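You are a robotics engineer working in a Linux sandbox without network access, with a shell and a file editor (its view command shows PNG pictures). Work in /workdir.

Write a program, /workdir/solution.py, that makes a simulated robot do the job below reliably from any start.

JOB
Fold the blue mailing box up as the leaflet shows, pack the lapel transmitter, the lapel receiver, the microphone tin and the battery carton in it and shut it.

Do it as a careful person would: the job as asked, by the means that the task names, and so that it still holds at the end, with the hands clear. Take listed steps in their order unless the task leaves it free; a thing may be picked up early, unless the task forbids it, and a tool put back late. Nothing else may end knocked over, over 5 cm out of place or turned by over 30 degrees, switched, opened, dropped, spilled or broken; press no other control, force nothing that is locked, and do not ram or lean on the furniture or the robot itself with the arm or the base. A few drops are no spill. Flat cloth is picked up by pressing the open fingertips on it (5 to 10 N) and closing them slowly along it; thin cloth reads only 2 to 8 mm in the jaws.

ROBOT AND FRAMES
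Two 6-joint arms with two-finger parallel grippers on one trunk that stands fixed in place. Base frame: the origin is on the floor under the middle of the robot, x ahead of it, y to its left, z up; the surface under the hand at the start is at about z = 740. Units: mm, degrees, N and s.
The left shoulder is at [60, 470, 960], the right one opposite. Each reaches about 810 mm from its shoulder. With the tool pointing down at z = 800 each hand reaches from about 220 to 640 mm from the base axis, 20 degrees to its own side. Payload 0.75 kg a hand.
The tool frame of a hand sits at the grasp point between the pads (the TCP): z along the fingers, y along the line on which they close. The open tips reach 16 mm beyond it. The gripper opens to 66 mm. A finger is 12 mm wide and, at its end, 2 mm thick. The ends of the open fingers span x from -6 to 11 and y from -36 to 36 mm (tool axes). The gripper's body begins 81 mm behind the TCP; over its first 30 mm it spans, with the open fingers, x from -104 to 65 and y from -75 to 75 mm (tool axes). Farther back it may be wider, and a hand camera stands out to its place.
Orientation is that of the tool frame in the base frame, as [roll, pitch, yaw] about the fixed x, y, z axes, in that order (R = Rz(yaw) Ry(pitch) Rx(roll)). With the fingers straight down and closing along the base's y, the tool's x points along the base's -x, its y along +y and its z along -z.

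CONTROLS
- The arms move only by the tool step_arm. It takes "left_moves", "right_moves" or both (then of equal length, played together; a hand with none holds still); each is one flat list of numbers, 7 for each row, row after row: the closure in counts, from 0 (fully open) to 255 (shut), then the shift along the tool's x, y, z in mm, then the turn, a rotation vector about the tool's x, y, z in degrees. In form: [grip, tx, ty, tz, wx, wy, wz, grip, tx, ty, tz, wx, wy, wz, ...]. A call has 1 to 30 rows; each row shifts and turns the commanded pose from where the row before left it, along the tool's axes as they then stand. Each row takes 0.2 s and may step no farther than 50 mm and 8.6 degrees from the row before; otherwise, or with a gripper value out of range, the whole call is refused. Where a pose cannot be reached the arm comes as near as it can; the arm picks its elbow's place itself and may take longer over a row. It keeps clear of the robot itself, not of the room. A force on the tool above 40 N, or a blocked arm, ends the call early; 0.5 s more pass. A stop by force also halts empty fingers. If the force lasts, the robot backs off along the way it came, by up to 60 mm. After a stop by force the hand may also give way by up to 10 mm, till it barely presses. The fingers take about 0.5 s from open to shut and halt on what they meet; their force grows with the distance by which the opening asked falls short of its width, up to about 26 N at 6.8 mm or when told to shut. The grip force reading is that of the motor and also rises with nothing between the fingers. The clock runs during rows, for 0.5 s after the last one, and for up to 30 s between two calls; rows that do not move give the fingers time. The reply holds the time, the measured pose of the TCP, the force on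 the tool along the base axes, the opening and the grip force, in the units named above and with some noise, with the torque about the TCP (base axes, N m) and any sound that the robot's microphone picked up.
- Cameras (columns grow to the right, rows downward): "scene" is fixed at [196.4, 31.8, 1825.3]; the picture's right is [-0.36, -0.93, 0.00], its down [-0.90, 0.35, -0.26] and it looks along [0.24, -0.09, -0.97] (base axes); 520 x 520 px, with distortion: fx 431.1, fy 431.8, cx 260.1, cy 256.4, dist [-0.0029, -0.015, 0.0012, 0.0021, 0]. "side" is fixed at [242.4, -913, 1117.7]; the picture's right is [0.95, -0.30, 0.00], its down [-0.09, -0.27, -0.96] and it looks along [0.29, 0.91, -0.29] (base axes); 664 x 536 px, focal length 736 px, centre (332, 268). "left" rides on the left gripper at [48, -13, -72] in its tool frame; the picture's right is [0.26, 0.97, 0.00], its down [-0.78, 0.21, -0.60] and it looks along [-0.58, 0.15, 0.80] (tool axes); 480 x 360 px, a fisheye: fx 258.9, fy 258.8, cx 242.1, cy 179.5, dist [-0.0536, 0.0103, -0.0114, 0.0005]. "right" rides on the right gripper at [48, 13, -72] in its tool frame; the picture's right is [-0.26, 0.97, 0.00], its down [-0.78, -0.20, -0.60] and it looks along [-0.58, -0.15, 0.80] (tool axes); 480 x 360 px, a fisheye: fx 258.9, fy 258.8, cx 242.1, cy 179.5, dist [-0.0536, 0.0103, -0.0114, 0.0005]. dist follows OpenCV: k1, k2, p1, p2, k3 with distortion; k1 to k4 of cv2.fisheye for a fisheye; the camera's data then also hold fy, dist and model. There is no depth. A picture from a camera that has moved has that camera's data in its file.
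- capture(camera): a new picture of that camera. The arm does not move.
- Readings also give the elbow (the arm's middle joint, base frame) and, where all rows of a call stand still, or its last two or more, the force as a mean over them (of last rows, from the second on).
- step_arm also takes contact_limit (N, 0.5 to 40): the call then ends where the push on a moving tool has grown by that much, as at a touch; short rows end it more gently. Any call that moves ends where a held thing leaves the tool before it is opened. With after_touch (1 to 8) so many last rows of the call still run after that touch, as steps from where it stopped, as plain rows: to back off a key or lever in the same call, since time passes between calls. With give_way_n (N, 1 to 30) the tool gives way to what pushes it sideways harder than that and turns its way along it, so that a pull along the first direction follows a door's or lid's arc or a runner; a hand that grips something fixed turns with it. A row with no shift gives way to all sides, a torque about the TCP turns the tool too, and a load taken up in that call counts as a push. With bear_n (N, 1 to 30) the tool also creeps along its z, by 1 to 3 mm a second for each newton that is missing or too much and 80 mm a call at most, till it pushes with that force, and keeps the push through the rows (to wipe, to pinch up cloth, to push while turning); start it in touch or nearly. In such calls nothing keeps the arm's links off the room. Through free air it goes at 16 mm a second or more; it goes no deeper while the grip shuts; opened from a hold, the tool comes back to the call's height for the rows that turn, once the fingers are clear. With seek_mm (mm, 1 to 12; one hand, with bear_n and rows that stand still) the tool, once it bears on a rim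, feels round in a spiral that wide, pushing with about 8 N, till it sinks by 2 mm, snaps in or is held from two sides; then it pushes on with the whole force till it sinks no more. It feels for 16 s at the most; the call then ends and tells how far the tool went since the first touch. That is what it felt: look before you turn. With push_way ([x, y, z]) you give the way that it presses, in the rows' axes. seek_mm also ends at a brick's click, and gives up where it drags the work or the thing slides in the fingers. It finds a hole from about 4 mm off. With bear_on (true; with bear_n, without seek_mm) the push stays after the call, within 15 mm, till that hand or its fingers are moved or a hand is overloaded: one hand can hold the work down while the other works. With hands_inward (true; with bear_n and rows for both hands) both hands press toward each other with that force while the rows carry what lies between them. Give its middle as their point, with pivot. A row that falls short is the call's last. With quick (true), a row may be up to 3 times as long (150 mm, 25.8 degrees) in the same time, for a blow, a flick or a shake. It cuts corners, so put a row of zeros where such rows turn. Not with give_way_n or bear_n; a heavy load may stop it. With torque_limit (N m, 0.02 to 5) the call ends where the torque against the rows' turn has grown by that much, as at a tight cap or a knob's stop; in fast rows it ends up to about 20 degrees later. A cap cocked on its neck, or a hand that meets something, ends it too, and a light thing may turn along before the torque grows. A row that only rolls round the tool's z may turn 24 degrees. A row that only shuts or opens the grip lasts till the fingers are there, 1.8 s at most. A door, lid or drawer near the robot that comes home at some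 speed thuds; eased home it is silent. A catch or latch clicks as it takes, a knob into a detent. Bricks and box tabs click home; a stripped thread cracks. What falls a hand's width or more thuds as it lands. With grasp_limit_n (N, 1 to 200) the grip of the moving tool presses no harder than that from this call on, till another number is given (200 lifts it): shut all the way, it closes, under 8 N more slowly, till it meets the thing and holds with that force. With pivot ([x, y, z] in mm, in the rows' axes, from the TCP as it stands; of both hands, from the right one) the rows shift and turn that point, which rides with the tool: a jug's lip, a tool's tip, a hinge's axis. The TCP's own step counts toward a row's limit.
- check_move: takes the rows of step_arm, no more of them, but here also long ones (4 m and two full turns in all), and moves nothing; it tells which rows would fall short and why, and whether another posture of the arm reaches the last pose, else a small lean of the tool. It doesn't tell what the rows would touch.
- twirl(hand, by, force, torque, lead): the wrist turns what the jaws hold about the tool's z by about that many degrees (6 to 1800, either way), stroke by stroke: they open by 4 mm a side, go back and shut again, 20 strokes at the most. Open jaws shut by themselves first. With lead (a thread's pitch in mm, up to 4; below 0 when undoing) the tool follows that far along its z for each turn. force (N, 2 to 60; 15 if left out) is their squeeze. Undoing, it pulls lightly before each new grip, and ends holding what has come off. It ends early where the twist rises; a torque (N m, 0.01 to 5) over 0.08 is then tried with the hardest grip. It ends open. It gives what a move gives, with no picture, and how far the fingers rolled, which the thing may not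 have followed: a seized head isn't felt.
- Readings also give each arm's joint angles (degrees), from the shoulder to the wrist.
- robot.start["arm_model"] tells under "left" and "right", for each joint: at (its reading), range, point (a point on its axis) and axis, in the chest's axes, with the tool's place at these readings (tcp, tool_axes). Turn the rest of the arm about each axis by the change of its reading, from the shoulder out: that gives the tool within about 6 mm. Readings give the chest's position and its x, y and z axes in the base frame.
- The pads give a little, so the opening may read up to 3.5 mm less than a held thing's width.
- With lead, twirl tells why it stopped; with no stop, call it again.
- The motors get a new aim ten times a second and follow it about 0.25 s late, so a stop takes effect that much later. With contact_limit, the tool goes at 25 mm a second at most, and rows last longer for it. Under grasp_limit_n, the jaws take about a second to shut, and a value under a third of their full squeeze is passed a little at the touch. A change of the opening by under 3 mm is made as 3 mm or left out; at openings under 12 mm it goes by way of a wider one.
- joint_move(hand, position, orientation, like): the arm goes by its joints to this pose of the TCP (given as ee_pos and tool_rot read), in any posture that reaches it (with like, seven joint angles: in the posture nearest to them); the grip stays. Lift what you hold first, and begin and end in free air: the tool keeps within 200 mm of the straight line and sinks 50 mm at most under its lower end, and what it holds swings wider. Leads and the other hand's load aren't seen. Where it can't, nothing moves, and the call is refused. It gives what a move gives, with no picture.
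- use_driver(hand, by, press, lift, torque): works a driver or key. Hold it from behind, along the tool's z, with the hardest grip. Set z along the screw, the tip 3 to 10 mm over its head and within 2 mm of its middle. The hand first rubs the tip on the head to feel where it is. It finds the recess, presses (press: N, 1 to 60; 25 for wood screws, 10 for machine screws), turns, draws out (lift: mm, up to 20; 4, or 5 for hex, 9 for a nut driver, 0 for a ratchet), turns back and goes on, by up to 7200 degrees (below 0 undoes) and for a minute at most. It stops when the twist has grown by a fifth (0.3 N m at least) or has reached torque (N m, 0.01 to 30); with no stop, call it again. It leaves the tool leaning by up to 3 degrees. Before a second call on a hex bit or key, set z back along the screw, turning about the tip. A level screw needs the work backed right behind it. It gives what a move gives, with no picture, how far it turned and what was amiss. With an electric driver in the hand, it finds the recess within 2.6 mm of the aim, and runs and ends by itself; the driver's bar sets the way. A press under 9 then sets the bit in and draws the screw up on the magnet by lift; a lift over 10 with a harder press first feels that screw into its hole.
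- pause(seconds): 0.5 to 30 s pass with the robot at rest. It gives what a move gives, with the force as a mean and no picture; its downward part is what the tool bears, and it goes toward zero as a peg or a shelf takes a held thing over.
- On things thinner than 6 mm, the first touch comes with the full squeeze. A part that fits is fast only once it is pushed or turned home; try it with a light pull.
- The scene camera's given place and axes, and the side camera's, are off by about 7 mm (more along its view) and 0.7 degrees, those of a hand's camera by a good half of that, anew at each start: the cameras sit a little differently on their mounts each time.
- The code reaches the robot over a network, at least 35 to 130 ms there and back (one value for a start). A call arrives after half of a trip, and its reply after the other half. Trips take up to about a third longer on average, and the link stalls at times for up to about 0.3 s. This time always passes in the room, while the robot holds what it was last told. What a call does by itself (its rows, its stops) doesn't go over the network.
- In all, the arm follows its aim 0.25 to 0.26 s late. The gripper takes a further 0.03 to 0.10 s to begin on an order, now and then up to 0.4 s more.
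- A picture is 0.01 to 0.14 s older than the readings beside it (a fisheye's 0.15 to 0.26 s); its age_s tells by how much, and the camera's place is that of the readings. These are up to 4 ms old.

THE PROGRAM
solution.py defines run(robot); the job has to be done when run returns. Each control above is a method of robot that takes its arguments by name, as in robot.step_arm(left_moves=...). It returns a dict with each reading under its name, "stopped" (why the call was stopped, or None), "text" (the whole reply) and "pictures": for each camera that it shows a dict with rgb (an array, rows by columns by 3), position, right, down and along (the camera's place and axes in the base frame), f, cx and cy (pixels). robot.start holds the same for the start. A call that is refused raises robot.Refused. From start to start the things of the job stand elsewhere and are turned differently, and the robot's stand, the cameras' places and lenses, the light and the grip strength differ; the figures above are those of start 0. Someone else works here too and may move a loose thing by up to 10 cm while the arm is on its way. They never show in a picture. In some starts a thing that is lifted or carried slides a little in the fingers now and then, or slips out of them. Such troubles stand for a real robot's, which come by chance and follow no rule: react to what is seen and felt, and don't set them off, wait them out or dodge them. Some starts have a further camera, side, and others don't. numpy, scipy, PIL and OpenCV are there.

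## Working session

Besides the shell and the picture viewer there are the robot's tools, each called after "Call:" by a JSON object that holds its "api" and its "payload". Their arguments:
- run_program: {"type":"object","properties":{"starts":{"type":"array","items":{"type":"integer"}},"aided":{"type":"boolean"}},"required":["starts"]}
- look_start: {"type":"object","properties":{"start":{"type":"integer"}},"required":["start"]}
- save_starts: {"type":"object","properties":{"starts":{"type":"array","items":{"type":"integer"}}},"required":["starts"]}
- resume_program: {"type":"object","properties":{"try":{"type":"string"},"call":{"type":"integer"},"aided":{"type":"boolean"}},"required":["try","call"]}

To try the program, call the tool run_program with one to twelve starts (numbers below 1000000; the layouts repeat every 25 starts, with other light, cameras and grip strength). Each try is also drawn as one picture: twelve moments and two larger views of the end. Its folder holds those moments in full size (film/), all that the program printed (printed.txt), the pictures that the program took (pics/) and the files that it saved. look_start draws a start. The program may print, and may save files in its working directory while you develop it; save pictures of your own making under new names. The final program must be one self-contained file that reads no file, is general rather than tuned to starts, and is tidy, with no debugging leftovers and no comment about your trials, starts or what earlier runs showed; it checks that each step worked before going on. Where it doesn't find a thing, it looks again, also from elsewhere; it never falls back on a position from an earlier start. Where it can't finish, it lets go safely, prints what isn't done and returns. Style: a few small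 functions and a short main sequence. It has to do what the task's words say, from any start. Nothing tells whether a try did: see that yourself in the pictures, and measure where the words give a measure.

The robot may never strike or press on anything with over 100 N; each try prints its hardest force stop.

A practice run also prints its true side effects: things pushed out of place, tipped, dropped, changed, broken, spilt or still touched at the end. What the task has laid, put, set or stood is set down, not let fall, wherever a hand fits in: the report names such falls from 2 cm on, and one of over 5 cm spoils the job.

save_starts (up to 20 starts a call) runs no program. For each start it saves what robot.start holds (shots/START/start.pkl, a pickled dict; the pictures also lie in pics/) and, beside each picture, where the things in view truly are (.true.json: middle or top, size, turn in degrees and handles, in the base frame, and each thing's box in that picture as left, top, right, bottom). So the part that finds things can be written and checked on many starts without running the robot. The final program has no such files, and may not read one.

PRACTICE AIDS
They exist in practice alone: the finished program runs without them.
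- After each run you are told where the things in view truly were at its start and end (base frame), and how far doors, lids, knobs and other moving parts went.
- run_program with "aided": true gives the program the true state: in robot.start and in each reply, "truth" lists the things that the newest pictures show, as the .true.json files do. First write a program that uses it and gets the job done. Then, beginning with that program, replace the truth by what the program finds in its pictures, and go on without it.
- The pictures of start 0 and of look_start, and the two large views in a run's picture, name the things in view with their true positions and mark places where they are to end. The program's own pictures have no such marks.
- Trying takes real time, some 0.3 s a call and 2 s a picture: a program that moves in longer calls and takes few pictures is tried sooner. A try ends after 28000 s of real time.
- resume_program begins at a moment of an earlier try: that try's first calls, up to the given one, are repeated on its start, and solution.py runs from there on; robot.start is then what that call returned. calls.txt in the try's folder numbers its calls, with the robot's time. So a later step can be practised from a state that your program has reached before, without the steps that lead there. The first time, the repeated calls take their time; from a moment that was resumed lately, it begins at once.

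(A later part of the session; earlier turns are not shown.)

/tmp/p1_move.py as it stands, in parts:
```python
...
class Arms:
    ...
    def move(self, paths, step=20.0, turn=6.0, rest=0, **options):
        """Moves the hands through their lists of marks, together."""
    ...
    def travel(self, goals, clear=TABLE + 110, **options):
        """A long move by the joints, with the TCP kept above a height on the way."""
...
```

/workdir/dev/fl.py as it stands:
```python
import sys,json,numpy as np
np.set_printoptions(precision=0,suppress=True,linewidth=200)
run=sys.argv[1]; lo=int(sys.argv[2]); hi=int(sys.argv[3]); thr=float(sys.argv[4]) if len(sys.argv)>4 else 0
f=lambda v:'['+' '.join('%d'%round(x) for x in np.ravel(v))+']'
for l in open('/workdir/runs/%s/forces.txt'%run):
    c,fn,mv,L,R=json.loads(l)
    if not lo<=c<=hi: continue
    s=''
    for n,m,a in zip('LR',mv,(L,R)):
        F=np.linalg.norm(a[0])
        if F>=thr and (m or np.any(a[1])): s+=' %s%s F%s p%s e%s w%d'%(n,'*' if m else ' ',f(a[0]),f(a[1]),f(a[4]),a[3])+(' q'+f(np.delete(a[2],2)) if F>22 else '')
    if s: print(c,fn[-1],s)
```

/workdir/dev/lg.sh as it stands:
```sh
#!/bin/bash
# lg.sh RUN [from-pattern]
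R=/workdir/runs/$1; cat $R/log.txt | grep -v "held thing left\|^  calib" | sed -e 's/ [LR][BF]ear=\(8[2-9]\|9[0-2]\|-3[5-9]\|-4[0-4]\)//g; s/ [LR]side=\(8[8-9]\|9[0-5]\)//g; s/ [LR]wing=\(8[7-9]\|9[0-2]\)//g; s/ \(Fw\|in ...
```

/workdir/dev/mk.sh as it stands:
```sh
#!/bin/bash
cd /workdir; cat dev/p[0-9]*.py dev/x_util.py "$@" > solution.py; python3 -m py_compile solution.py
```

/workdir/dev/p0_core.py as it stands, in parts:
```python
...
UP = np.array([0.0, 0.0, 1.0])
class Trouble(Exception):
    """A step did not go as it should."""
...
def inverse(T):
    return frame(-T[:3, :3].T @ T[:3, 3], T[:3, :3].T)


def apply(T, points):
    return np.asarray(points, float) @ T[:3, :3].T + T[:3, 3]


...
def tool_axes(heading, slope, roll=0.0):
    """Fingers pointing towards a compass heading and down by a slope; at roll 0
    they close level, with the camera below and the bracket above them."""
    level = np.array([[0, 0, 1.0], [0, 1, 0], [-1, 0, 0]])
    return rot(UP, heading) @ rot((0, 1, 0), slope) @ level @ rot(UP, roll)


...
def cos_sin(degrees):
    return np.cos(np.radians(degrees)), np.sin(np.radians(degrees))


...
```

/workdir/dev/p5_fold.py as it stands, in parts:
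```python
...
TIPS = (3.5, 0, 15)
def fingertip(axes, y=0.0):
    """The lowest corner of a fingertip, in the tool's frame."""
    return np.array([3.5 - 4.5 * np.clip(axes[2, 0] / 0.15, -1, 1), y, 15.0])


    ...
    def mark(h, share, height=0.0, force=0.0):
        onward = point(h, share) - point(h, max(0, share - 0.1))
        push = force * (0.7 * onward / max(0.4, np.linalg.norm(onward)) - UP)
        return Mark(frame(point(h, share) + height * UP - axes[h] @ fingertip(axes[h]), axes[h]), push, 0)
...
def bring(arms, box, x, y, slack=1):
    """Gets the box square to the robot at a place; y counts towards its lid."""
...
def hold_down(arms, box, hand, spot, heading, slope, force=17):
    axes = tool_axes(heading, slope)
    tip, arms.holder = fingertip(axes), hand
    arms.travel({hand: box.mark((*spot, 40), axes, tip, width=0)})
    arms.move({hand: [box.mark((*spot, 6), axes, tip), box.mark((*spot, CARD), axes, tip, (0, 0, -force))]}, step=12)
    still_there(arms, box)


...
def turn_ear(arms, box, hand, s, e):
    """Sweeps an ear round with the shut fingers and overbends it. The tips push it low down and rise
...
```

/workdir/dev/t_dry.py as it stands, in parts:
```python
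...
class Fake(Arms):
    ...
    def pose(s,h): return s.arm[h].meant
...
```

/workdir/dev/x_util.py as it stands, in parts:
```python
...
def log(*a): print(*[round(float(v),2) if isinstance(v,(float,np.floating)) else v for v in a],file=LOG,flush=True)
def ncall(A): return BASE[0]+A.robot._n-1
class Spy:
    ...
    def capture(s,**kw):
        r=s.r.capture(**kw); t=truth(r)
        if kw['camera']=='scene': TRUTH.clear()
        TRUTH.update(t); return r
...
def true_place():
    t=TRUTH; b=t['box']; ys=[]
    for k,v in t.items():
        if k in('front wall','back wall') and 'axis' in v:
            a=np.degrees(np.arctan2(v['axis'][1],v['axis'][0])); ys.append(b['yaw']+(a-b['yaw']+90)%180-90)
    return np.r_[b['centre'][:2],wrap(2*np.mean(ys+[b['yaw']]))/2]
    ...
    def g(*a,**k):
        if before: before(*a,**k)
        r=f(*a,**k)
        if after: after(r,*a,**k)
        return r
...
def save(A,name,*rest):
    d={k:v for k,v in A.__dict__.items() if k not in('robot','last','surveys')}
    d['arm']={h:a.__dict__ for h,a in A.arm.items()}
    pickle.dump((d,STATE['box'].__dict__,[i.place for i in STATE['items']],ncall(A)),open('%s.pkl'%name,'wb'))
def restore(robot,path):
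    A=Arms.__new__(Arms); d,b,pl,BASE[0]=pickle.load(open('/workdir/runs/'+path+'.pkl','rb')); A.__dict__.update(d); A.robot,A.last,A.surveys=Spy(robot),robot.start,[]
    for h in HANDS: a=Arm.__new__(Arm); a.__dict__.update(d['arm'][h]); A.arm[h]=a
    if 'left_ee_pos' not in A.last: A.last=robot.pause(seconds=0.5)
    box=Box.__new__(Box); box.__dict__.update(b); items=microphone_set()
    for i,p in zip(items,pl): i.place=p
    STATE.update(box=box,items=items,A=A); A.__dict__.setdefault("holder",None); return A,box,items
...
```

Call:
{"api": "run_program", "payload": {"starts": [24,9,1,17,20,21], "aided": true}}

```text
start 24: the program ran to its end; ended at 837 s after 386 calls; force stops 0; side effects: none; picture: runs/088_start24/film.png
truly, at the start (base frame, mm): blue mailing box middle [420.0, -53.0, 741.0], turned 5.0 degrees; lapel transmitter middle [496.0, -461.0, 750.0], turned -166.0 degrees; blue mailing box inside top [420.0, -52.0, 743.0], turned 5.0 degrees; lapel receiver middle [406.0, -351.0, 750.0], turned -98.0 degrees; microphone tin middle [652.0, 244.0, 749.0], turned 166.0 degrees; battery carton middle [534.0, 273.0, 748.0], turned -36.0 degrees; blue mailing box inner wall middle [434.0, -220.0, 741.0], turned to -0.0 degrees (shut 90.0, open 0.0); blue mailing box wall top middle [432.0, -191.0, 741.0], turned to -0.0 degrees (shut 90.0, open 0.0); blue mailing box front wall middle [429.0, -161.0, 741.0], turned to -0.0 degrees (shut 90.0, open 0.0); blue mailing box left front ear middle [301.0, -171.0, 741.0], turned to -0.0 degrees (shut 90.0, open 0.0); blue mailing box right front ear middle [557.0, -150.0, 741.0], turned to -0.0 degrees (shut 90.0, open 0.0); blue mailing box left side middle [292.0, -64.0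, 741.0], turned to 0.0 degrees (shut 90.0, open 0.0); blue mailing box right side middle [548.0, -42.0, 741.0], turned to 0.0 degrees (shut 90.0, open 0.0); blue mailing box back wall middle [411.0, 55.0, 741.0], turned to -0.0 degrees (shut 90.0, open 0.0); blue mailing box left back ear middle [283.0, 43.0, 741.0], turned to 0.0 degrees (shut 90.0, open 0.0)
truly, at the end (base frame, mm): blue mailing box middle [413.0, -84.0, 741.0], turned -1.0 degrees; lapel transmitter middle [496.0, -461.0, 750.0], turned -166.0 degrees; blue mailing box inside top [413.0, -82.0, 743.0], turned -1.0 degrees; lapel receiver middle [389.0, -442.0, 750.0], turned -86.0 degrees; microphone tin middle [524.0, 440.0, 749.0], turned -176.0 degrees; battery carton middle [385.0, 439.0, 748.0], turned -95.0 degrees; blue mailing box inner wall middle [410.0, -250.0, 752.0], turned to -0.5 degrees (shut 90.0, open 0.0); blue mailing box left front ear middle [335.0, -176.0, 768.0], turned to 59.7 degrees (shut 90.0, open 0.0); blue mailing box lid flap middle [417.0, 226.0, 742.0], turned to 0.2 degrees (shut 90.0, open 0.0); blue mailing box wall top middle [411.0, -222.0, 743.0], turned to 19.1 degrees (shut 90.0, open 0.0); blue mailing box front wall middle [411.0, -192.0, 742.0], turned to 0.1 degrees (shut 90.0, open 0.0); blue mailing box left lid wing middle [299.0, 132.0, 742.0], turned to 0.2 degrees (shut 90.0, open 0.0); blue mailing box right front ear middle [484.0, -167.0, 768.0], turned to 82.9 degrees (shut 90.0, open 0.0); blue mailing box left side middle [311.0, -82.0, 768.0], turned to 89.4 degrees (shut 90.0, open 0.0); blue mailing box lid middle [416.0, 127.0, 741.0], turned to -0.0 degrees (shut 90.0, open 0.0)
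truly, parts that move: blue mailing box inner wall turns from 90 (shut) to 0 (open) degrees: -0 at the start, -1 to 9.5 on the way, -0.5 at the end; blue mailing box wall top turns from 90 (shut) to 0 (open) degrees: -0 at the start, -0 to 29.4 on the way, 19.1 at the end; blue mailing box front wall turns from 90 (shut) to 0 (open) degrees: -0 at the start, -0.1 to 6.9 on the way, 0.1 at the end; blue mailing box left front ear turns from 90 (shut) to 0 (open) degrees: -0 at the start, -74.3 to 110.5 on the way, 59.7 at the end; blue mailing box right front ear turns from 90 (shut) to 0 (open) degrees: -0 at the start, -65.8 to 146.9 on the way, 82.9 at the end; blue mailing box left side turns from 90 (shut) to 0 (open) degrees: 0 at the start, 0 to 159.7 on the way, 89.4 at the end; blue mailing box right side turns from 90 (shut) to 0 (open) degrees: 0 at the start, 0 to 158.9 on the way, 90.6 at the end; blue mailing box back wall turns from 90 (shut) to 0 (open) degrees: -0 at the start, -0.3 to 1 on the way, 0 at the end
Stopped: the front has not stayed folded. Not done: roll the front wall in, lock its tabs, fold the back wall up, fold the lid's wings, fold the lid's flap, set the box ready for packing, pack the lapel transmitter, pack the lapel receiver, pack the microphone tin, pack the battery carton, shut the lid.

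start 9: the program ran to its end; ended at 1204 s after 532 calls; force stops 0; side effects: none; picture: runs/088_start9/film.png
truly, at the start (base frame, mm): blue mailing box middle [362.0, 77.0, 741.0], turned -12.0 degrees; lapel transmitter middle [373.0, -286.0, 750.0], turned 49.0 degrees; blue mailing box inside top [362.0, 79.0, 743.0], turned -12.0 degrees; lapel receiver middle [541.0, -254.0, 750.0], turned 1.0 degrees; microphone tin middle [664.0, 331.0, 749.0], turned -170.0 degrees; battery carton middle [316.0, 447.0, 748.0], turned -45.0 degrees; blue mailing box lid middle [406.0, 284.0, 741.0], turned to 0.0 degrees (shut 90.0, open 0.0); blue mailing box right lid wing middle [522.0, 262.0, 741.0], turned to 0.0 degrees (shut 90.0, open 0.0); blue mailing box lid flap middle [427.0, 380.0, 741.0], turned to 0.0 degrees (shut 90.0, open 0.0); blue mailing box back wall middle [385.0, 183.0, 741.0], turned to -0.0 degrees (shut 90.0, open 0.0); blue mailing box right back ear middle [510.0, 156.0, 741.0], turned to 0.0 degrees (shut 90.0, open 0.0); blue mailing box left lid wing middle [292.0, 312.0, 741.0], turned to 0.0 degrees (shut 90.0, open 0.0); blue mailing box wall top middle [333.0, -58.0, 741.0], turned to -0.0 degrees (shut 90.0, open 0.0); blue mailing box inner wall middle [327.0, -86.0, 741.0], turned to -0.0 degrees (shut 90.0, open 0.0); blue mailing box front wall middle [339.0, -29.0, 741.0], turned to -0.0 degrees (shut 90.0, open 0.0); blue mailing box left front ear middle [214.0, -1.0, 741.0], turned to -0.0 degrees (shut 90.0, open 0.0)
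truly, at the end (base frame, mm): blue mailing box middle [409.0, -23.0, 741.0], turned 0.0 degrees; lapel transmitter middle [447.0, -47.0, 753.0], turned 91.0 degrees; blue mailing box inside top [409.0, -22.0, 743.0], turned 0.0 degrees; lapel receiver middle [368.0, -47.0, 753.0], turned -89.0 degrees; microphone tin middle [448.0, 13.0, 752.0], turned 113.0 degrees; battery carton middle [364.0, 7.0, 751.0], turned -93.0 degrees; blue mailing box left front ear middle [337.0, -102.0, 768.0], turned to 89.6 degrees (shut 90.0, open 0.0); blue mailing box wall top middle [409.0, -102.0, 795.0], turned to 89.2 degrees (shut 90.0, open 0.0); blue mailing box front wall middle [409.0, -105.0, 768.0], turned to 89.5 degrees (shut 90.0, open 0.0); blue mailing box inner wall middle [409.0, -98.0, 769.0], turned to 90.1 degrees (shut 90.0, open 0.0); blue mailing box lid flap middle [409.0, -93.0, 766.0], turned to 85.1 degrees (shut 90.0, open 0.0); blue mailing box left back ear middle [337.0, 55.0, 768.0], turned to 89.5 degrees (shut 90.0, open 0.0)
truly, parts that move: blue mailing box lid turns from 90 (shut) to 0 (open) degrees: 0 at the start, -0.4 to 94.7 on the way, 94.7 at the end; blue mailing box right lid wing turns from 90 (shut) to 0 (open) degrees: 0 at the start, 0 to 159.7 on the way, 88.1 at the end; blue mailing box lid flap turns from 90 (shut) to 0 (open) degrees: 0 at the start, -50.9 to 121.8 on the way, 85.1 at the end; blue mailing box back wall turns from 90 (shut) to 0 (open) degrees: -0 at the start, -0.1 to 90.5 on the way, 87.8 at the end; blue mailing box right back ear turns from 90 (shut) to 0 (open) degrees: 0 at the start, -71.9 to 150.8 on the way, 89.5 at the end; blue mailing box left lid wing turns from 90 (shut) to 0 (open) degrees: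 0 at the start, 0 to 147.7 on the way, 88.1 at the end; blue mailing box wall top turns from 90 (shut) to 0 (open) degrees: -0 at the start, -0 to 97.1 on the way, 89.2 at the end; blue mailing box inner wall turns from 90 (shut) to 0 (open) degrees: -0 at the start, -0 to 109.3 on the way, 90.1 at the end

start 1: the program ran to its end; ended at 1166 s after 524 calls; force stops 0; side effects: none; picture: runs/088_start1/film.png
truly, at the start (base frame, mm): blue mailing box middle [389.0, -157.0, 741.0], turned -3.0 degrees; lapel transmitter middle [559.0, -528.0, 750.0], turned -101.0 degrees; blue mailing box inside top [389.0, -155.0, 743.0], turned -3.0 degrees; lapel receiver middle [445.0, -467.0, 750.0], turned 23.0 degrees; microphone tin middle [399.0, 285.0, 749.0], turned -160.0 degrees; battery carton middle [274.0, 321.0, 748.0], turned 97.0 degrees; blue mailing box left back ear middle [267.0, -42.0, 741.0], turned to 0.0 degrees (shut 90.0, open 0.0); blue mailing box left lid wing middle [284.0, 64.0, 741.0], turned to 0.0 degrees (shut 90.0, open 0.0); blue mailing box front wall middle [383.0, -265.0, 741.0], turned to -0.0 degrees (shut 90.0, open 0.0); blue mailing box wall top middle [382.0, -295.0, 741.0], turned to -0.0 degrees (shut 90.0, open 0.0); blue mailing box inner wall middle [380.0, -324.0, 741.0], turned to -0.0 degrees (shut 90.0, open 0.0); blue mailing box back wall middle [395.0, -48.0, 741.0], turned to -0.0 degrees (shut 90.0, open 0.0); blue mailing box lid middle [401.0, 54.0, 741.0], turned to 0.0 degrees (shut 90.0, open 0.0); blue mailing box left front ear middle [256.0, -257.0, 741.0], turned to -0.0 degrees (shut 90.0, open 0.0); blue mailing box right front ear middle [511.0, -271.0, 741.0], turned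 to -0.0 degrees (shut 90.0, open 0.0); blue mailing box left side middle [261.0, -150.0, 741.0], turned to 0.0 degrees (shut 90.0, open 0.0)
truly, at the end (base frame, mm): blue mailing box middle [405.0, -12.0, 741.0], turned 2.0 degrees; lapel transmitter middle [449.0, -31.0, 753.0], turned -88.0 degrees; blue mailing box inside top [405.0, -10.0, 743.0], turned 2.0 degrees; lapel receiver middle [357.0, -38.0, 753.0], turned 92.0 degrees; microphone tin middle [443.0, 25.0, 752.0], turned 140.0 degrees; battery carton middle [359.0, 15.0, 751.0], turned 89.0 degrees; blue mailing box left front ear middle [335.0, -92.0, 768.0], turned to 89.6 degrees (shut 90.0, open 0.0); blue mailing box wall top middle [408.0, -90.0, 794.0], turned to 90.6 degrees (shut 90.0, open 0.0); blue mailing box front wall middle [408.0, -93.0, 768.0], turned to 89.5 degrees (shut 90.0, open 0.0); blue mailing box inner wall middle [408.0, -86.0, 768.0], turned to 88.6 degrees (shut 90.0, open 0.0); blue mailing box lid flap middle [407.0, -82.0, 767.0], turned to 85.5 degrees (shut 90.0, open 0.0); blue mailing box left back ear middle [330.0, 65.0, 768.0], turned to 89.5 degrees (shut 90.0, open 0.0)
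truly, parts that move: blue mailing box left back ear turns from 90 (shut) to 0 (open) degrees: 0 at the start, -74.1 to 154.8 on the way, 89.5 at the end; blue mailing box left lid wing turns from 90 (shut) to 0 (open) degrees: 0 at the start, 0 to 146 on the way, 88.1 at the end; blue mailing box front wall turns from 90 (shut) to 0 (open) degrees: -0 at the start, -0 to 90.5 on the way, 89.5 at the end; blue mailing box wall top turns from 90 (shut) to 0 (open) degrees: -0 at the start, -0 to 97.7 on the way, 90.6 at the end; blue mailing box inner wall turns from 90 (shut) to 0 (open) degrees: -0 at the start, -0 to 102.8 on the way, 88.6 at the end; blue mailing box back wall turns from 90 (shut) to 0 (open) degrees: -0 at the start, -0.2 to 90.5 on the way, 88.2 at the end; blue mailing box lid turns from 90 (shut) to 0 (open) degrees: 0 at the start, -0.5 to 94.4 on the way, 94.2 at the end; blue mailing box left front ear turns from 90 (shut) to 0 (open) degrees: -0 at the start, -74.1 to 144.8 on the way, 89.6 at the end

start 17: the program ran to its end; ended at 1173 s after 530 calls; force stops 0; side effects: none; picture: runs/088_start17/film.png
truly, at the start (base frame, mm): blue mailing box middle [409.0, -120.0, 741.0], turned 17.0 degrees; lapel transmitter middle [555.0, -396.0, 750.0], turned -116.0 degrees; blue mailing box inside top [409.0, -118.0, 743.0], turned 17.0 degrees; lapel receiver middle [433.0, -570.0, 750.0], turned 178.0 degrees; microphone tin middle [521.0, 387.0, 749.0], turned 127.0 degrees; battery carton middle [526.0, 282.0, 748.0], turned 124.0 degrees; blue mailing box lid middle [346.0, 82.0, 741.0], turned to -0.0 degrees (shut 90.0, open 0.0); blue mailing box lid flap middle [317.0, 176.0, 741.0], turned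 to 0.0 degrees (shut 90.0, open 0.0); blue mailing box left lid wing middle [233.0, 50.0, 741.0], turned to 0.0 degrees (shut 90.0, open 0.0); blue mailing box right lid wing middle [457.0, 120.0, 741.0], turned to 0.0 degrees (shut 90.0, open 0.0); blue mailing box back wall middle [377.0, -16.0, 741.0], turned to -0.0 degrees (shut 90.0, open 0.0); blue mailing box left front ear middle [319.0, -261.0, 741.0], turned to -0.0 degrees (shut 90.0, open 0.0); blue mailing box front wall middle [442.0, -223.0, 741.0], turned to -0.0 degrees (shut 90.0, open 0.0); blue mailing box left side middle [287.0, -158.0, 741.0], turned to 0.0 degrees (shut 90.0, open 0.0); blue mailing box wall top middle [451.0, -252.0, 741.0], turned to -0.0 degrees (shut 90.0, open 0.0); blue mailing box inner wall middle [459.0, -280.0, 741.0], turned to -0.0 degrees (shut 90.0, open 0.0)
truly, at the end (base frame, mm): blue mailing box middle [405.0, -16.0, 741.0], turned 2.0 degrees; lapel transmitter middle [449.0, -35.0, 753.0], turned -87.0 degrees; blue mailing box inside top [405.0, -14.0, 743.0], turned 2.0 degrees; lapel receiver middle [360.0, -42.0, 753.0], turned -89.0 degrees; microphone tin middle [443.0, 22.0, 752.0], turned 50.0 degrees; battery carton middle [361.0, 12.0, 751.0], turned 94.0 degrees; blue mailing box left front ear middle [336.0, -96.0, 768.0], turned to 89.6 degrees (shut 90.0, open 0.0); blue mailing box wall top middle [408.0, -94.0, 795.0], turned to 90.2 degrees (shut 90.0, open 0.0); blue mailing box front wall middle [408.0, -97.0, 768.0], turned to 89.5 degrees (shut 90.0, open 0.0); blue mailing box inner wall middle [408.0, -90.0, 768.0], turned to 89.0 degrees (shut 90.0, open 0.0); blue mailing box lid flap middle [408.0, -86.0, 767.0], turned to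 85.5 degrees (shut 90.0, open 0.0); blue mailing box left back ear middle [330.0, 60.0, 768.0], turned to 89.5 degrees (shut 90.0, open 0.0)
truly, parts that move: blue mailing box lid turns from 90 (shut) to 0 (open) degrees: -0 at the start, -0.6 to 94.3 on the way, 94.3 at the end; blue mailing box lid flap turns from 90 (shut) to 0 (open) degrees: 0 at the start, 0 to 125 on the way, 85.5 at the end; blue mailing box left lid wing turns from 90 (shut) to 0 (open) degrees: 0 at the start, 0 to 148.5 on the way, 88.1 at the end; blue mailing box right lid wing turns from 90 (shut) to 0 (open) degrees: 0 at the start, 0 to 164.3 on the way, 90 at the end; blue mailing box back wall turns from 90 (shut) to 0 (open) degrees: -0 at the start, -0.1 to 90.5 on the way, 87.7 at the end; blue mailing box left front ear turns from 90 (shut) to 0 (open) degrees: -0 at the start, -74.9 to 151.6 on the way, 89.6 at the end; blue mailing box front wall turns from 90 (shut) to 0 (open) degrees: -0 at the start, -0 to 90.5 on the way, 89.5 at the end; blue mailing box left side turns from 90 (shut) to 0 (open) degrees: 0 at the start, 0 to 159.8 on the way, 89.9 at the end

start 20: the program ran to its end; ended at 814 s after 369 calls; force stops 0; side effects: none; picture: runs/088_start20/film.png
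truly, at the start (base frame, mm): blue mailing box middle [387.0, -3.0, 741.0], turned -12.0 degrees; lapel transmitter middle [469.0, -381.0, 750.0], turned 83.0 degrees; blue mailing box inside top [388.0, -1.0, 743.0], turned -12.0 degrees; lapel receiver middle [306.0, -387.0, 750.0], turned 83.0 degrees; microphone tin middle [625.0, 282.0, 749.0], turned -61.0 degrees; battery carton middle [307.0, 420.0, 748.0], turned 77.0 degrees; blue mailing box wall top middle [358.0, -138.0, 741.0], turned to -0.0 degrees (shut 90.0, open 0.0); blue mailing box inner wall middle [352.0, -167.0, 741.0], turned to -0.0 degrees (shut 90.0, open 0.0); blue mailing box left back ear middle [285.0, 129.0, 741.0], turned to 0.0 degrees (shut 90.0, open 0.0); blue mailing box front wall middle [365.0, -109.0, 741.0], turned to -0.0 degrees (shut 90.0, open 0.0); blue mailing box left lid wing middle [318.0, 231.0, 741.0], turned to 0.0 degrees (shut 90.0, open 0.0); blue mailing box left front ear middle [240.0, -81.0, 741.0], turned to -0.0 degrees (shut 90.0, open 0.0); blue mailing box back wall middle [410.0, 103.0, 741.0], turned to -0.0 degrees (shut 90.0, open 0.0); blue mailing box lid middle [432.0, 204.0, 741.0], turned to 0.0 degrees (shut 90.0, open 0.0); blue mailing box left side middle [262.0, 24.0, 741.0], turned to 0.0 degrees (shut 90.0, open 0.0); blue mailing box right front ear middle [490.0, -135.0, 741.0], turned to -0.0 degrees (shut 90.0, open 0.0)
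truly, at the end (base frame, mm): blue mailing box middle [415.0, -78.0, 741.0], turned -1.0 degrees; lapel transmitter middle [469.0, -381.0, 750.0], turned 83.0 degrees; blue mailing box inside top [415.0, -76.0, 743.0], turned -1.0 degrees; lapel receiver middle [306.0, -387.0, 750.0], turned 83.0 degrees; microphone tin middle [526.0, 446.0, 749.0], turned -46.0 degrees; battery carton middle [307.0, 420.0, 748.0], turned 77.0 degrees; blue mailing box inner wall middle [411.0, -243.0, 756.0], turned to -0.6 degrees (shut 90.0, open 0.0); blue mailing box left front ear middle [338.0, -167.0, 768.0], turned to 64.1 degrees (shut 90.0, open 0.0); blue mailing box wall top middle [412.0, -215.0, 745.0], turned to 20.7 degrees (shut 90.0, open 0.0); blue mailing box lid flap middle [423.0, 232.0, 742.0], turned to 0.2 degrees (shut 90.0, open 0.0); blue mailing box front wall middle [412.0, -186.0, 742.0], turned to 2.1 degrees (shut 90.0, open 0.0); blue mailing box left lid wing middle [303.0, 140.0, 742.0], turned to 0.2 degrees (shut 90.0, open 0.0); blue mailing box right front ear middle [485.0, -161.0, 768.0], turned to 83.8 degrees (shut 90.0, open 0.0); blue mailing box left side middle [314.0, -75.0, 768.0], turned to 89.8 degrees (shut 90.0, open 0.0); blue mailing box lid middle [420.0, 134.0, 742.0], turned to -0.0 degrees (shut 90.0, open 0.0)
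truly, parts that move: blue mailing box wall top turns from 90 (shut) to 0 (open) degrees: -0 at the start, -0 to 30.4 on the way, 20.7 at the end; blue mailing box inner wall turns from 90 (shut) to 0 (open) degrees: -0 at the start, -0.9 to 10 on the way, -0.6 at the end; blue mailing box left back ear turns from 90 (shut) to 0 (open) degrees: 0 at the start, -75.2 to 149.3 on the way, 84 at the end; blue mailing box front wall turns from 90 (shut) to 0 (open) degrees: -0 at the start, -0 to 8.1 on the way, 2.1 at the end; blue mailing box left lid wing turns from 90 (shut) to 0 (open) degrees: 0 at the start, 0 to 0.3 on the way, 0.2 at the end; blue mailing box left front ear turns from 90 (shut) to 0 (open) degrees: -0 at the start, -75.2 to 109.9 on the way, 64.1 at the end; blue mailing box back wall turns from 90 (shut) to 0 (open) degrees: -0 at the start, -0.3 to 1 on the way, 0 at the end; blue mailing box lid turns from 90 (shut) to 0 (open) degrees: 0 at the start, -0.1 to 0.1 on the way, -0 at the end
Stopped: the front has not stayed folded. Not done: roll the front wall in, lock its tabs, fold the back wall up, fold the lid's wings, fold the lid's flap, set the box ready for packing, pack the lapel transmitter, pack the lapel receiver, pack the microphone tin, pack the battery carton, shut the lid.

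start 21: the program ran to its end; ended at 835 s after 386 calls; force stops 0; side effects: none; picture: runs/088_start21/film.png
truly, at the start (base frame, mm): blue mailing box middle [417.0, -71.0, 741.0], turned -10.0 degrees; lapel transmitter middle [543.0, -464.0, 750.0], turned -22.0 degrees; blue mailing box inside top [417.0, -69.0, 743.0], turned -10.0 degrees; lapel receiver middle [383.0, -479.0, 750.0], turned -144.0 degrees; microphone tin middle [646.0, 277.0, 749.0], turned -33.0 degrees; battery carton middle [352.0, 304.0, 748.0], turned 107.0 degrees; blue mailing box left back ear middle [310.0, 58.0, 741.0], turned to 0.0 degrees (shut 90.0, open 0.0); blue mailing box left lid wing middle [340.0, 162.0, 741.0], turned to 0.0 degrees (shut 90.0, open 0.0); blue mailing box back wall middle [436.0, 36.0, 741.0], turned to -0.0 degrees (shut 90.0, open 0.0); blue mailing box lid middle [454.0, 137.0, 741.0], turned to 0.0 degrees (shut 90.0, open 0.0); blue mailing box left side middle [290.0, -48.0, 741.0], turned to 0.0 degrees (shut 90.0, open 0.0); blue mailing box lid flap middle [472.0, 234.0, 741.0], turned to 0.0 degrees (shut 90.0, open 0.0); blue mailing box inner wall middle [387.0, -235.0, 741.0], turned to -0.0 degrees (shut 90.0, open 0.0); blue mailing box wall top middle [392.0, -207.0, 741.0], turned to -0.0 degrees (shut 90.0, open 0.0); blue mailing box front wall middle [397.0, -177.0, 741.0], turned to -0.0 degrees (shut 90.0, open 0.0); blue mailing box right back ear middle [562.0, 12.0, 741.0], turned to 0.0 degrees (shut 90.0, open 0.0)
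truly, at the end (base frame, mm): blue mailing box middle [419.0, -74.0, 741.0], turned -1.0 degrees; lapel transmitter middle [543.0, -464.0, 750.0], turned -22.0 degrees; blue mailing box inside top [419.0, -72.0, 743.0], turned -1.0 degrees; lapel receiver middle [383.0, -479.0, 750.0], turned -144.0 degrees; microphone tin middle [528.0, 444.0, 749.0], turned -18.0 degrees; battery carton middle [385.0, 443.0, 748.0], turned 84.0 degrees; blue mailing box inner wall middle [417.0, -240.0, 752.0], turned to -0.5 degrees (shut 90.0, open 0.0); blue mailing box lid flap middle [423.0, 236.0, 742.0], turned to 0.2 degrees (shut 90.0, open 0.0); blue mailing box left front ear middle [342.0, -165.0, 768.0], turned to 63.0 degrees (shut 90.0, open 0.0); blue mailing box wall top middle [417.0, -212.0, 743.0], turned to 19.5 degrees (shut 90.0, open 0.0); blue mailing box front wall middle [418.0, -182.0, 742.0], turned to 0.0 degrees (shut 90.0, open 0.0); blue mailing box left lid wing middle [304.0, 142.0, 742.0], turned to 0.2 degrees (shut 90.0, open 0.0); blue mailing box lid middle [422.0, 137.0, 742.0], turned to -0.1 degrees (shut 90.0, open 0.0); blue mailing box right front ear middle [490.0, -156.0, 768.0], turned to 84.3 degrees (shut 90.0, open 0.0); blue mailing box left side middle [317.0, -73.0, 768.0], turned to 89.1 degrees (shut 90.0, open 0.0)
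truly, parts that move: blue mailing box left back ear turns from 90 (shut) to 0 (open) degrees: 0 at the start, -74.2 to 154 on the way, 87.4 at the end; blue mailing box left lid wing turns from 90 (shut) to 0 (open) degrees: 0 at the start, 0 to 0.3 on the way, 0.2 at the end; blue mailing box back wall turns from 90 (shut) to 0 (open) degrees: -0 at the start, -0.1 to 0.9 on the way, 0.1 at the end; blue mailing box lid turns from 90 (shut) to 0 (open) degrees: 0 at the start, -0.2 to 0.1 on the way, -0.1 at the end; blue mailing box left side turns from 90 (shut) to 0 (open) degrees: 0 at the start, 0 to 159.6 on the way, 89.1 at the end; blue mailing box lid flap turns from 90 (shut) to 0 (open) degrees: 0 at the start, 0 to 0.3 on the way, 0.2 at the end; blue mailing box inner wall turns from 90 (shut) to 0 (open) degrees: -0 at the start, -1 to 11.1 on the way, -0.5 at the end; blue mailing box wall top turns from 90 (shut) to 0 (open) degrees: -0 at the start, -0 to 30.4 on the way, 19.5 at the end
Stopped: the front has not stayed folded. Not done: roll the front wall in, lock its tabs, fold the back wall up, fold the lid's wings, fold the lid's flap, set the box ready for packing, pack the lapel transmitter, pack the lapel receiver, pack the microphone tin, pack the battery carton, shut the lid.
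```

```bash
cd /workdir; cat > dev/lg2.sh <<'E'
#!/bin/bash
# only the unusual
for r in "$@"; do echo "== $r"; /workdir/dev/lg.sh $r | sed -e 's/[0-9]* \(find_blank\|survey\|clr [a-z]*\|survey_work_place\|turn_ears -\?1\|lock_front\|raise_back\|bring 398 -14\) ok\( d[0-9]\)\?; //g; s/[0-9]* pack [a-z]*; off \(\[[^]]*\]\); ok[^;]*;/\1/g; s/ tuck B.L.F \([0-9 ]*\) w[^;]*;/ t \1;/g; s/ d[0-9]//g; s/raise_//g; s/!! call //g; s/Trouble(.//g; s/\. / /g; s/\.]/]/g; s/spot [a-z]* [a-z]* -\?0.[0-2][0-9] NOT FOUND; /nf /g' | cut -c1-1500; done
E
chmod +x dev/lg2.sh; dev/lg2.sh 088_start{24,9,1,17,20,21}
```

```text
== 088_start24
60 clr carton; spot scene carton 0.71 [531 274 51] err [-3 1 -3]; ok; 106 side 1 ok L9; 146 side -1 ok L7; 183 turn_ears -1 ok  LFear=64; 202 turn_ears 1 ok  LFear=64; 231 roll_front; covered front 1; TROUBLE 282 the front has not stayed folded') [417, -77] 0 LFear=59 wtop=16; 286 roll_front; covered front 1; TROUBLE 332 the front has not stayed folded') [414, -80] 0 LFear=59 wtop=18; 336 roll_front; covered front 1; TROUBLE 382 the front has not stayed folded') [413, -84] -1 LFear=60 wtop=19; 
Stopped: the front has not stayed folded Not done: roll the front wall in, lock its tabs, fold the back wall up, fold the lid's wings, fold the lid's flap, set the box ready for packing, pack the lapel transmitter, pack the lapel receiver, pack the microphone tin, pack the battery carton, shut the lid.
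== 088_start9
34 clr transmitter; spot right transmitter 0.94 [389 -442 3] err [11 2 -1]; ok; 112 side 1 ok L10; 148 side -1 ok L7; 233 roll_front; 280 click; ok; 289 back ok  flap=-17; 313 wing 1 ok L8  flap=-17; 351 wing -1 ok L6  flap=-17; 387 flap ok L4  flap=60; 424 pack transmitter; spot right transmitter 0.91 [452 -40.6 0 ] err [9 2.4 -2 ]; off [-8 -3]; ok; 437 pack receiver; TROUBLE 443 the receiver is not in the fingers') [406, -19] 0; [-1 -1] [-3 -1] [-6 -2] 496 shut; 517 t 90 66 100; 519 t 90 71 104; 521 t 89 78 102; ok  flap=85; 
== 088_start1
47 clr receiver; spot scene receiver 0.40 NOT FOUND; spot left receiver 0.33 NOT FOUND; ok; 66 clr carton; spot scene carton 0.74 [284 315 15] err [10 -6 8]; ok; 117 side 1 ok L10; 153 side -1 ok L7; 209 turn_ears 1 ok  LFear=81; 238 roll_front; 270 click; ok; 318 wing 1 ok L8; 356 wing -1 ok L5  Lwing=86; 391 flap ok L6  Lwing=86 flap=61; 419 bring 398 -14 ok  Lwing=86 flap=60; 430 pack transmitter; spot scene transmitter 0.67 [539 -471 -3] err [9 -8 -6]; off [-2 1]; ok  Lwing=86 flap=60; 443 pack receiver; spot scene receiver 0.38 NOT FOUND; spot left receiver 0.32 NOT FOUND; spot right receiver 0.93 [449 -477 114] err [4 -10 1]; spot right receiver 0.93 [366.8 -43.5 3 ] err [11.8 -6.5 1 ]; off [-9 -2]; ok  Bw=2 Lwing=86 flap=60; 462 pack tin; spot left tin 0.96 [390 441 -5] err [10 -3 0]; off [-3 -3]; ok  Bw=2 Lwing=86 flap=60; 475 pack carton; spot scene carton 0.75 [491 438 -3] err [9 -7 0]; off [-5 -5]; ok  Bw=2 Lwing=86 flap=60; 488 shut; 509 t 90 68 102; 511 t 90 71 104; 513 t 89 78 104; ok  flap=86; 
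== 088_start17
47 clr receiver; spot scene receiver 0.37 NOT FOUND; spot left receiver 0.33 NOT FOUND; ok; 117 side 1 ok L9; 152 side -1 ok L6; 236 roll_front; 284 click; ok; 317 wing 1 ok L8; 355 wing -1 ok L4; 389 flap ok L5  flap=62; 416 bring 398 -14 ok  flap=61; 427 pack transmitter; TROUBLE 432 a finger has come down on the transmitter') [404, -12] 1 flap=61; [-3 -1] 449 pack receiver; spot scene receiver 0.44 NOT FOUND; spot left receiver 0.33 NOT FOUND; off [-6 -1]; ok  Bw=2 flap=61; [-3 -2] [-3 -3] 494 shut; 515 t 89 77 96; 517 t 88 82 94; 519 t 88 84 93; ok  flap=86; 
== 088_start20
89 side 1 ok L9; 124 side -1 ok L7; 161 turn_ears -1 ok  LFear=65; 180 turn_ears 1 ok  LFear=65; 209 roll_front; covered front 1; TROUBLE 260 the front has not stayed folded') [418, -68] 0 LFear=64 wtop=18; 264 roll_front; covered front 1; TROUBLE 315 the front has not stayed folded') [415, -74] -1 Fw=2 LFear=64 wtop=20; 319 roll_front; covered front 1; TROUBLE 365 the front has not stayed folded') [415, -78] -1 Fw=2 LFear=64 wtop=21; 
Stopped: the front has not stayed folded Not done: roll the front wall in, lock its tabs, fold the back wall up, fold the lid's wings, fold the lid's flap, set the box ready for packing, pack the lapel transmitter, pack the lapel receiver, pack the microphone tin, pack the battery carton, shut the lid.
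== 088_start21
36 clr receiver; spot scene receiver 0.51 NOT FOUND; nf ok; 106 side 1 ok L9; 146 side -1 ok L7; 183 turn_ears -1 ok  LFear=64; 202 turn_ears 1 ok  LFear=63; 231 roll_front; covered front 1; TROUBLE 282 the front has not stayed folded') [419, -69] 0 LFear=63 wtop=16; 286 roll_front; covered front 1; TROUBLE 332 the front has not stayed folded') [418, -71] -1 LFear=63 wtop=19; 336 roll_front; covered front 1; TROUBLE 382 the front has not stayed folded') [419, -74] -1 LFear=63 wtop=20; 
Stopped: the front has not stayed folded Not done: roll the front wall in, lock its tabs, fold the back wall up, fold the lid's wings, fold the lid's flap, set the box ready for packing, pack the lapel transmitter, pack the lapel receiver, pack the microphone tin, pack the battery carton, shut the lid.
```

```bash
cd /workdir; python3 dev/fl.py 088_start24 192 198 | cut -c1-120; python3 dev/fl.py 087_start24 190 196 | cut -c1-120; cat > dev/x_ear.py <<'E'
def ear_at(box,s,e,a,push=0.0,lift=0.0,r=48):
    c, n = cos_sin(a)
    axes = tool_axes(-e * (90 - s * np.interp(a, (-45, 10, 30, 150), (8, -16, -16, 33))), 50)
    along, onward = np.array([-s * n, e * c, 0]), np.array([-s * c, -e * n, 0])
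    hinge = (s * 103, e * 78.5, np.interp(a, (5, 40, 75), (7, 13, 5)) + lift)
    return box.mark(hinge + r * along - 3 * onward, axes, fingertip(axes), push * (onward - UP * (a > 60)), 0)
def earstate(A,box,hand,s,e,tag,cams=()):
    A.robot.capture(camera='scene')
    for c in cams: A.robot.capture(camera=c)
    t=TRUTH; g=lambda k:round(t[k]['now']) if k in t else -999
    lr='left' if s*box.mirror<0 else 'right'
    B=inverse(box.pose()); p=apply(B,apply(A.pose(hand),TIPS))-(s*103,e*78.5,0)
    log(ncall(A),tag,'ear',g(lr+(' back' if e>0 else ' front')+' ear'),'side',g(lr+' side'),'tip a/r/z',round(np.degrees(np.arctan2(-s*p[0],e*p[1]))),round(np.hypot(*p[:2])),round(p[2]),'box',np.round(true_place()-box.place,1))
E
cat > dev/e2.py <<'E'
def run(robot):
    VERBOSE[0]=0
    A,box,items=restore(robot,'088_start24/c183'); e=-1; hand,holder=box.front_hand,box.lid_hand
    bring(A,box,428,-80); hold_down(A, box, holder, (0, -50 * e), 75 * e, 55, force=14)
    turn_ear(A,box,hand,1,e); s=-1
    save(A,'ready'); log('ready',ncall(A))
    at=lambda *a,**k:ear_at(box,s,e,*a,**k)
    A.travel({hand: at(-62, lift=20)})
    A.move({hand: [at(-62)] + [at(a, 1.5) for a in (-45, -30, -15, 5, 15, 25, 40)]}, step=6, rest=1)
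    earstate(A,box,hand,s,e,40)
    for a in np.linspace(55, 140, 7):
        A.move({hand: at(a, 1.5)}, step=8); earstate(A,box,hand,s,e,a,[hand])
E
dev/mk.sh dev/x_ear.py dev/e2.py
```

```text
192 _tm  L  F[-2 5 21] p[0 0 -14] e[-2 1 -1] w0 R* F[-1 0 -5] p[0 0 0] e[-3 -1 -1] w0
193 _tm  L  F[-2 4 20] p[0 0 -14] e[-2 1 -1] w0 R* F[-4 -2 4] p[0 0 0] e[-4 -1 2] w0
194 _tm  L  F[-2 4 21] p[0 0 -14] e[-2 1 -1] w0 R* F[-7 -2 3] p[1 1 0] e[-3 -1 0] w0
195 _tm  L  F[-2 7 23] p[0 0 -14] e[0 3 -1] w0 q[48 51 75 36 26 -57] R* F[-11 -26 18] p[-1 1 -2] e[12 -28 0] w0 q[27 41 
197 _tm  L  F[-2 5 21] p[0 0 -14] e[1 3 0] w0 R* F[6 4 -4] p[0 0 0] e[-2 -1 0] w0
198 _tm  L  F[-2 4 22] p[0 0 -14] e[1 3 0] w0 q[48 51 75 36 26 -57] R* F[-8 -6 0] p[0 0 0] e[-3 -2 -1] w65
190 _tm  L  F[-2 4 21] p[0 0 -14] e[-1 0 -1] w0 R* F[-2 0 -6] p[0 0 0] e[-2 -1 -1] w0
191 _tm  L  F[-2 3 21] p[0 0 -14] e[-2 0 -1] w0 R* F[-3 -4 5] p[0 0 0] e[-1 -1 2] w0
192 _tm  L  F[-2 4 22] p[0 0 -14] e[-1 0 -1] w0 q[48 51 75 36 27 -59] R* F[-7 -3 4] p[1 1 0] e[-2 0 1] w0
193 _tm  L  F[-2 3 21] p[0 0 -14] e[-1 0 -1] w0 R* F[-5 -7 5] p[-1 1 -2] e[1 -4 1] w0
195 _tm  L  F[-2 4 21] p[0 0 -14] e[-1 0 -1] w0 R* F[6 3 -5] p[0 0 0] e[-2 0 0] w0
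196 _tm  L  F[-2 3 20] p[0 0 -14] e[-1 0 -1] w0 R* F[-7 -6 1] p[0 0 0] e[-2 -2 0] w65
```

Call:
{"api": "resume_program", "payload": {"try": "088_start24", "call": 183, "aided": true}}

```text
start 24: the program ran to its end; ended at 413 s after 33 calls; force stops 0; side effects: lapel box is still touched; lapel box left front ear is still touched; picture: runs/089_start24/film.png
truly, at the start (base frame, mm): blue mailing box middle [420.0, -53.0, 741.0], turned 5.0 degrees; lapel transmitter middle [496.0, -461.0, 750.0], turned -166.0 degrees; blue mailing box inside top [420.0, -52.0, 743.0], turned 5.0 degrees; lapel receiver middle [406.0, -351.0, 750.0], turned -98.0 degrees; microphone tin middle [652.0, 244.0, 749.0], turned 166.0 degrees; battery carton middle [534.0, 273.0, 748.0], turned -36.0 degrees; blue mailing box inner wall middle [434.0, -220.0, 741.0], turned to -0.0 degrees (shut 90.0, open 0.0); blue mailing box wall top middle [432.0, -191.0, 741.0], turned to -0.0 degrees (shut 90.0, open 0.0); blue mailing box front wall middle [429.0, -161.0, 741.0], turned to -0.0 degrees (shut 90.0, open 0.0); blue mailing box left front ear middle [301.0, -171.0, 741.0], turned to -0.0 degrees (shut 90.0, open 0.0); blue mailing box right front ear middle [557.0, -150.0, 741.0], turned to -0.0 degrees (shut 90.0, open 0.0); blue mailing box left side middle [292.0, -64.0, 741.0], turned to 0.0 degrees (shut 90.0, open 0.0); blue mailing box right side middle [548.0, -42.0, 741.0], turned to 0.0 degrees (shut 90.0, open 0.0); blue mailing box back wall middle [411.0, 55.0, 741.0], turned to -0.0 degrees (shut 90.0, open 0.0); blue mailing box left back ear middle [283.0, 43.0, 741.0], turned to 0.0 degrees (shut 90.0, open 0.0)
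truly, at the end (base frame, mm): blue mailing box middle [430.0, -80.0, 741.0], turned -1.0 degrees; lapel transmitter middle [496.0, -461.0, 750.0], turned -166.0 degrees; blue mailing box inside top [430.0, -78.0, 743.0], turned -1.0 degrees; lapel receiver middle [389.0, -442.0, 750.0], turned -86.0 degrees; microphone tin middle [524.0, 440.0, 749.0], turned -176.0 degrees; battery carton middle [385.0, 439.0, 748.0], turned -95.0 degrees; blue mailing box left front ear middle [356.0, -146.0, 767.0], turned to 109.7 degrees (shut 90.0, open 0.0); blue mailing box back wall middle [433.0, 29.0, 741.0], turned to 0.1 degrees (shut 90.0, open 0.0); blue mailing box front wall middle [428.0, -188.0, 741.0], turned to -0.0 degrees (shut 90.0, open 0.0); blue mailing box wall top middle [428.0, -218.0, 742.0], turned to 0.2 degrees (shut 90.0, open 0.0); blue mailing box left side middle [330.0, -78.0, 768.0], turned to 91.5 degrees (shut 90.0, open 0.0); blue mailing box inner wall middle [427.0, -247.0, 742.0], turned to 0.1 degrees (shut 90.0, open 0.0); blue mailing box right side middle [531.0, -82.0, 768.0], turned to 91.0 degrees (shut 90.0, open 0.0); blue mailing box left back ear middle [312.0, 23.0, 768.0], turned to -41.6 degrees (shut 90.0, open 0.0); blue mailing box right front ear middle [501.0, -162.0, 767.0], turned to 83.9 degrees (shut 90.0, open 0.0); blue mailing box right back ear middle [552.0, 19.0, 768.0], turned to -40.3 degrees (shut 90.0, open 0.0)
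truly, parts that move: blue mailing box inner wall turns from 90 (shut) to 0 (open) degrees: -0 at the start, -0 to 0.1 on the way, 0.1 at the end; blue mailing box wall top turns from 90 (shut) to 0 (open) degrees: -0 at the start, -0 to 0.3 on the way, 0.2 at the end; blue mailing box front wall turns from 90 (shut) to 0 (open) degrees: -0 at the start, -0 to 0.2 on the way, -0 at the end; blue mailing box left front ear turns from 90 (shut) to 0 (open) degrees: -0 at the start, -74.3 to 109.7 on the way, 109.7 at the end; blue mailing box right front ear turns from 90 (shut) to 0 (open) degrees: -0 at the start, -65.8 to 147.7 on the way, 83.9 at the end; blue mailing box left side turns from 90 (shut) to 0 (open) degrees: 0 at the start, 0 to 159.7 on the way, 91.5 at the end; blue mailing box right side turns from 90 (shut) to 0 (open) degrees: 0 at the start, 0 to 158.9 on the way, 91 at the end; blue mailing box back wall turns from 90 (shut) to 0 (open) degrees: -0 at the start, -0.2 to 0.2 on the way, 0.1 at the end
```

```bash
cd /workdir; cat runs/089_start24/log.txt; ls runs/089_start24/pics/*right.png
```

```text
ready 192
195 40 ear 43 side 91 tip a/r/z 36 45 16 box [-0.1 -1.1 -0.3]
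198 55.0 ear 60 side 92 tip a/r/z 52 45 13 box [-0.1 -1.1 -0.3]
201 69.17 ear 74 side 92 tip a/r/z 65 45 9 box [-0.1 -1.1 -0.3]
204 83.33 ear 92 side 92 tip a/r/z 82 45 9 box [-0.1 -1.1 -0.3]
207 97.5 ear 108 side 92 tip a/r/z 98 44 7 box [-0.1 -1.1 -0.3]
210 111.67 ear 110 side 92 tip a/r/z 100 44 7 box [-0.1 -1.1 -0.3]
213 125.83 ear 110 side 92 tip a/r/z 101 44 7 box [-0.1 -1.1 -0.3]
216 140.0 ear 110 side 92 tip a/r/z 102 45 7 box [-0.1 -0.1 -0.7]
runs/089_start24/pics/235_right.png
runs/089_start24/pics/238_right.png
runs/089_start24/pics/241_right.png
runs/089_start24/pics/244_right.png
runs/089_start24/pics/247_right.png
runs/089_start24/pics/250_right.png
runs/089_start24/pics/253_right.png
```

```bash
cd /workdir; python3 - <<'E'
import json,glob,numpy as np
for f in sorted(glob.glob('/workdir/runs/08[078]_*/forces.txt')):
    R=[json.loads(l) for l in open(f)]; d={}
    for r in R:
        for k in (0,1):
            if r[2][k] and r[3+k][1] and -r[3+k][1][2]>4.5:
                for key in ('drag','hold_down','pry'):
                    if r[1][-2:-1]==[key] or r[1][-1]==key: d.setdefault(key[0]+'LR'[k],[]).append(r[3+k][4][2])
    print(f.split('/')[3],' '.join('%s %.1f±%.1f'%(k,np.mean(v),np.std(v)) for k,v in sorted(d.items())))
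E
```

```text
080_start0 dL -0.6±0.1 dR 1.8±0.5 hL -0.9±0.2 hR 2.3±0.0 pL -0.6±0.7 pR 1.1±3.0
080_start3 dL -1.4±0.4 dR 2.2±0.3 hL -0.5±0.1 hR 1.2±0.5 pL -0.8±0.5 pR 1.5±1.0
080_start6 dL -1.1±0.2 dR 3.1±0.3 hL -1.0±0.4 hR 3.0±0.2 pL -1.1±0.6 pR 2.7±2.6
087_start11 dL -0.5±0.3 dR 0.6±0.4 hL -1.2±0.3 hR 1.3±0.3 pL -0.9±0.5 pR 1.4±0.5
087_start24 dL -1.1±0.1 dR 2.8±0.2 hL -1.1±0.2 hR 2.7±0.0 pL -0.9±0.2 pR 3.2±0.4
087_start5 dL -2.4±0.5 dR 2.5±0.2 hL -1.1±0.8 hR 2.4±0.2 pL -1.0±1.2 pR 2.5±0.4
087_start7 dL 0.2±0.6 dR 2.0±0.2 hL 0.5±0.1 hR 1.9±0.1 pL 0.5±0.3 pR 2.1±0.5
087_start8 dL -0.7±0.3 dR 2.2±0.4 hL -0.4±0.1 hR 2.0±0.1 pL -0.1±0.6 pR 2.3±0.4
087_start9 dL -2.4±0.4 dR 1.4±0.2 hL -1.9±0.4 hR 1.5±0.0 pL -1.8±0.4 pR 1.9±0.2
088_start1 dL -2.0±0.3 dR 2.4±0.1 hL -0.9±0.3 hR 2.1±0.3 pL -1.0±0.6 pR 2.3±0.6
088_start17 dL 0.3±0.1 dR 2.6±0.3 hL 0.5±0.2 hR 2.3±0.2 pL 0.7±1.0 pR 2.4±0.4
088_start20 dL 0.7±0.3 dR 2.1±0.1 hL 0.8±0.2 hR 2.2±0.0 pL 1.0±0.2 pR 2.7±0.7
088_start21 dL -1.8±0.2 dR 2.6±0.2 hL -1.2±0.1 hR 2.4±0.0 pL -1.2±0.1 pR 3.2±0.7
088_start24 dL -1.0±0.2 dR 2.8±0.2 hL -0.7±0.1 hR 2.7±0.0 pL -0.8±0.2 pR 3.1±0.3
088_start9 dL -1.5±0.3 dR 1.0±0.1 hL -1.1±0.5 hR 0.8±0.2 pL -0.9±0.7 pR 1.0±0.5
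```

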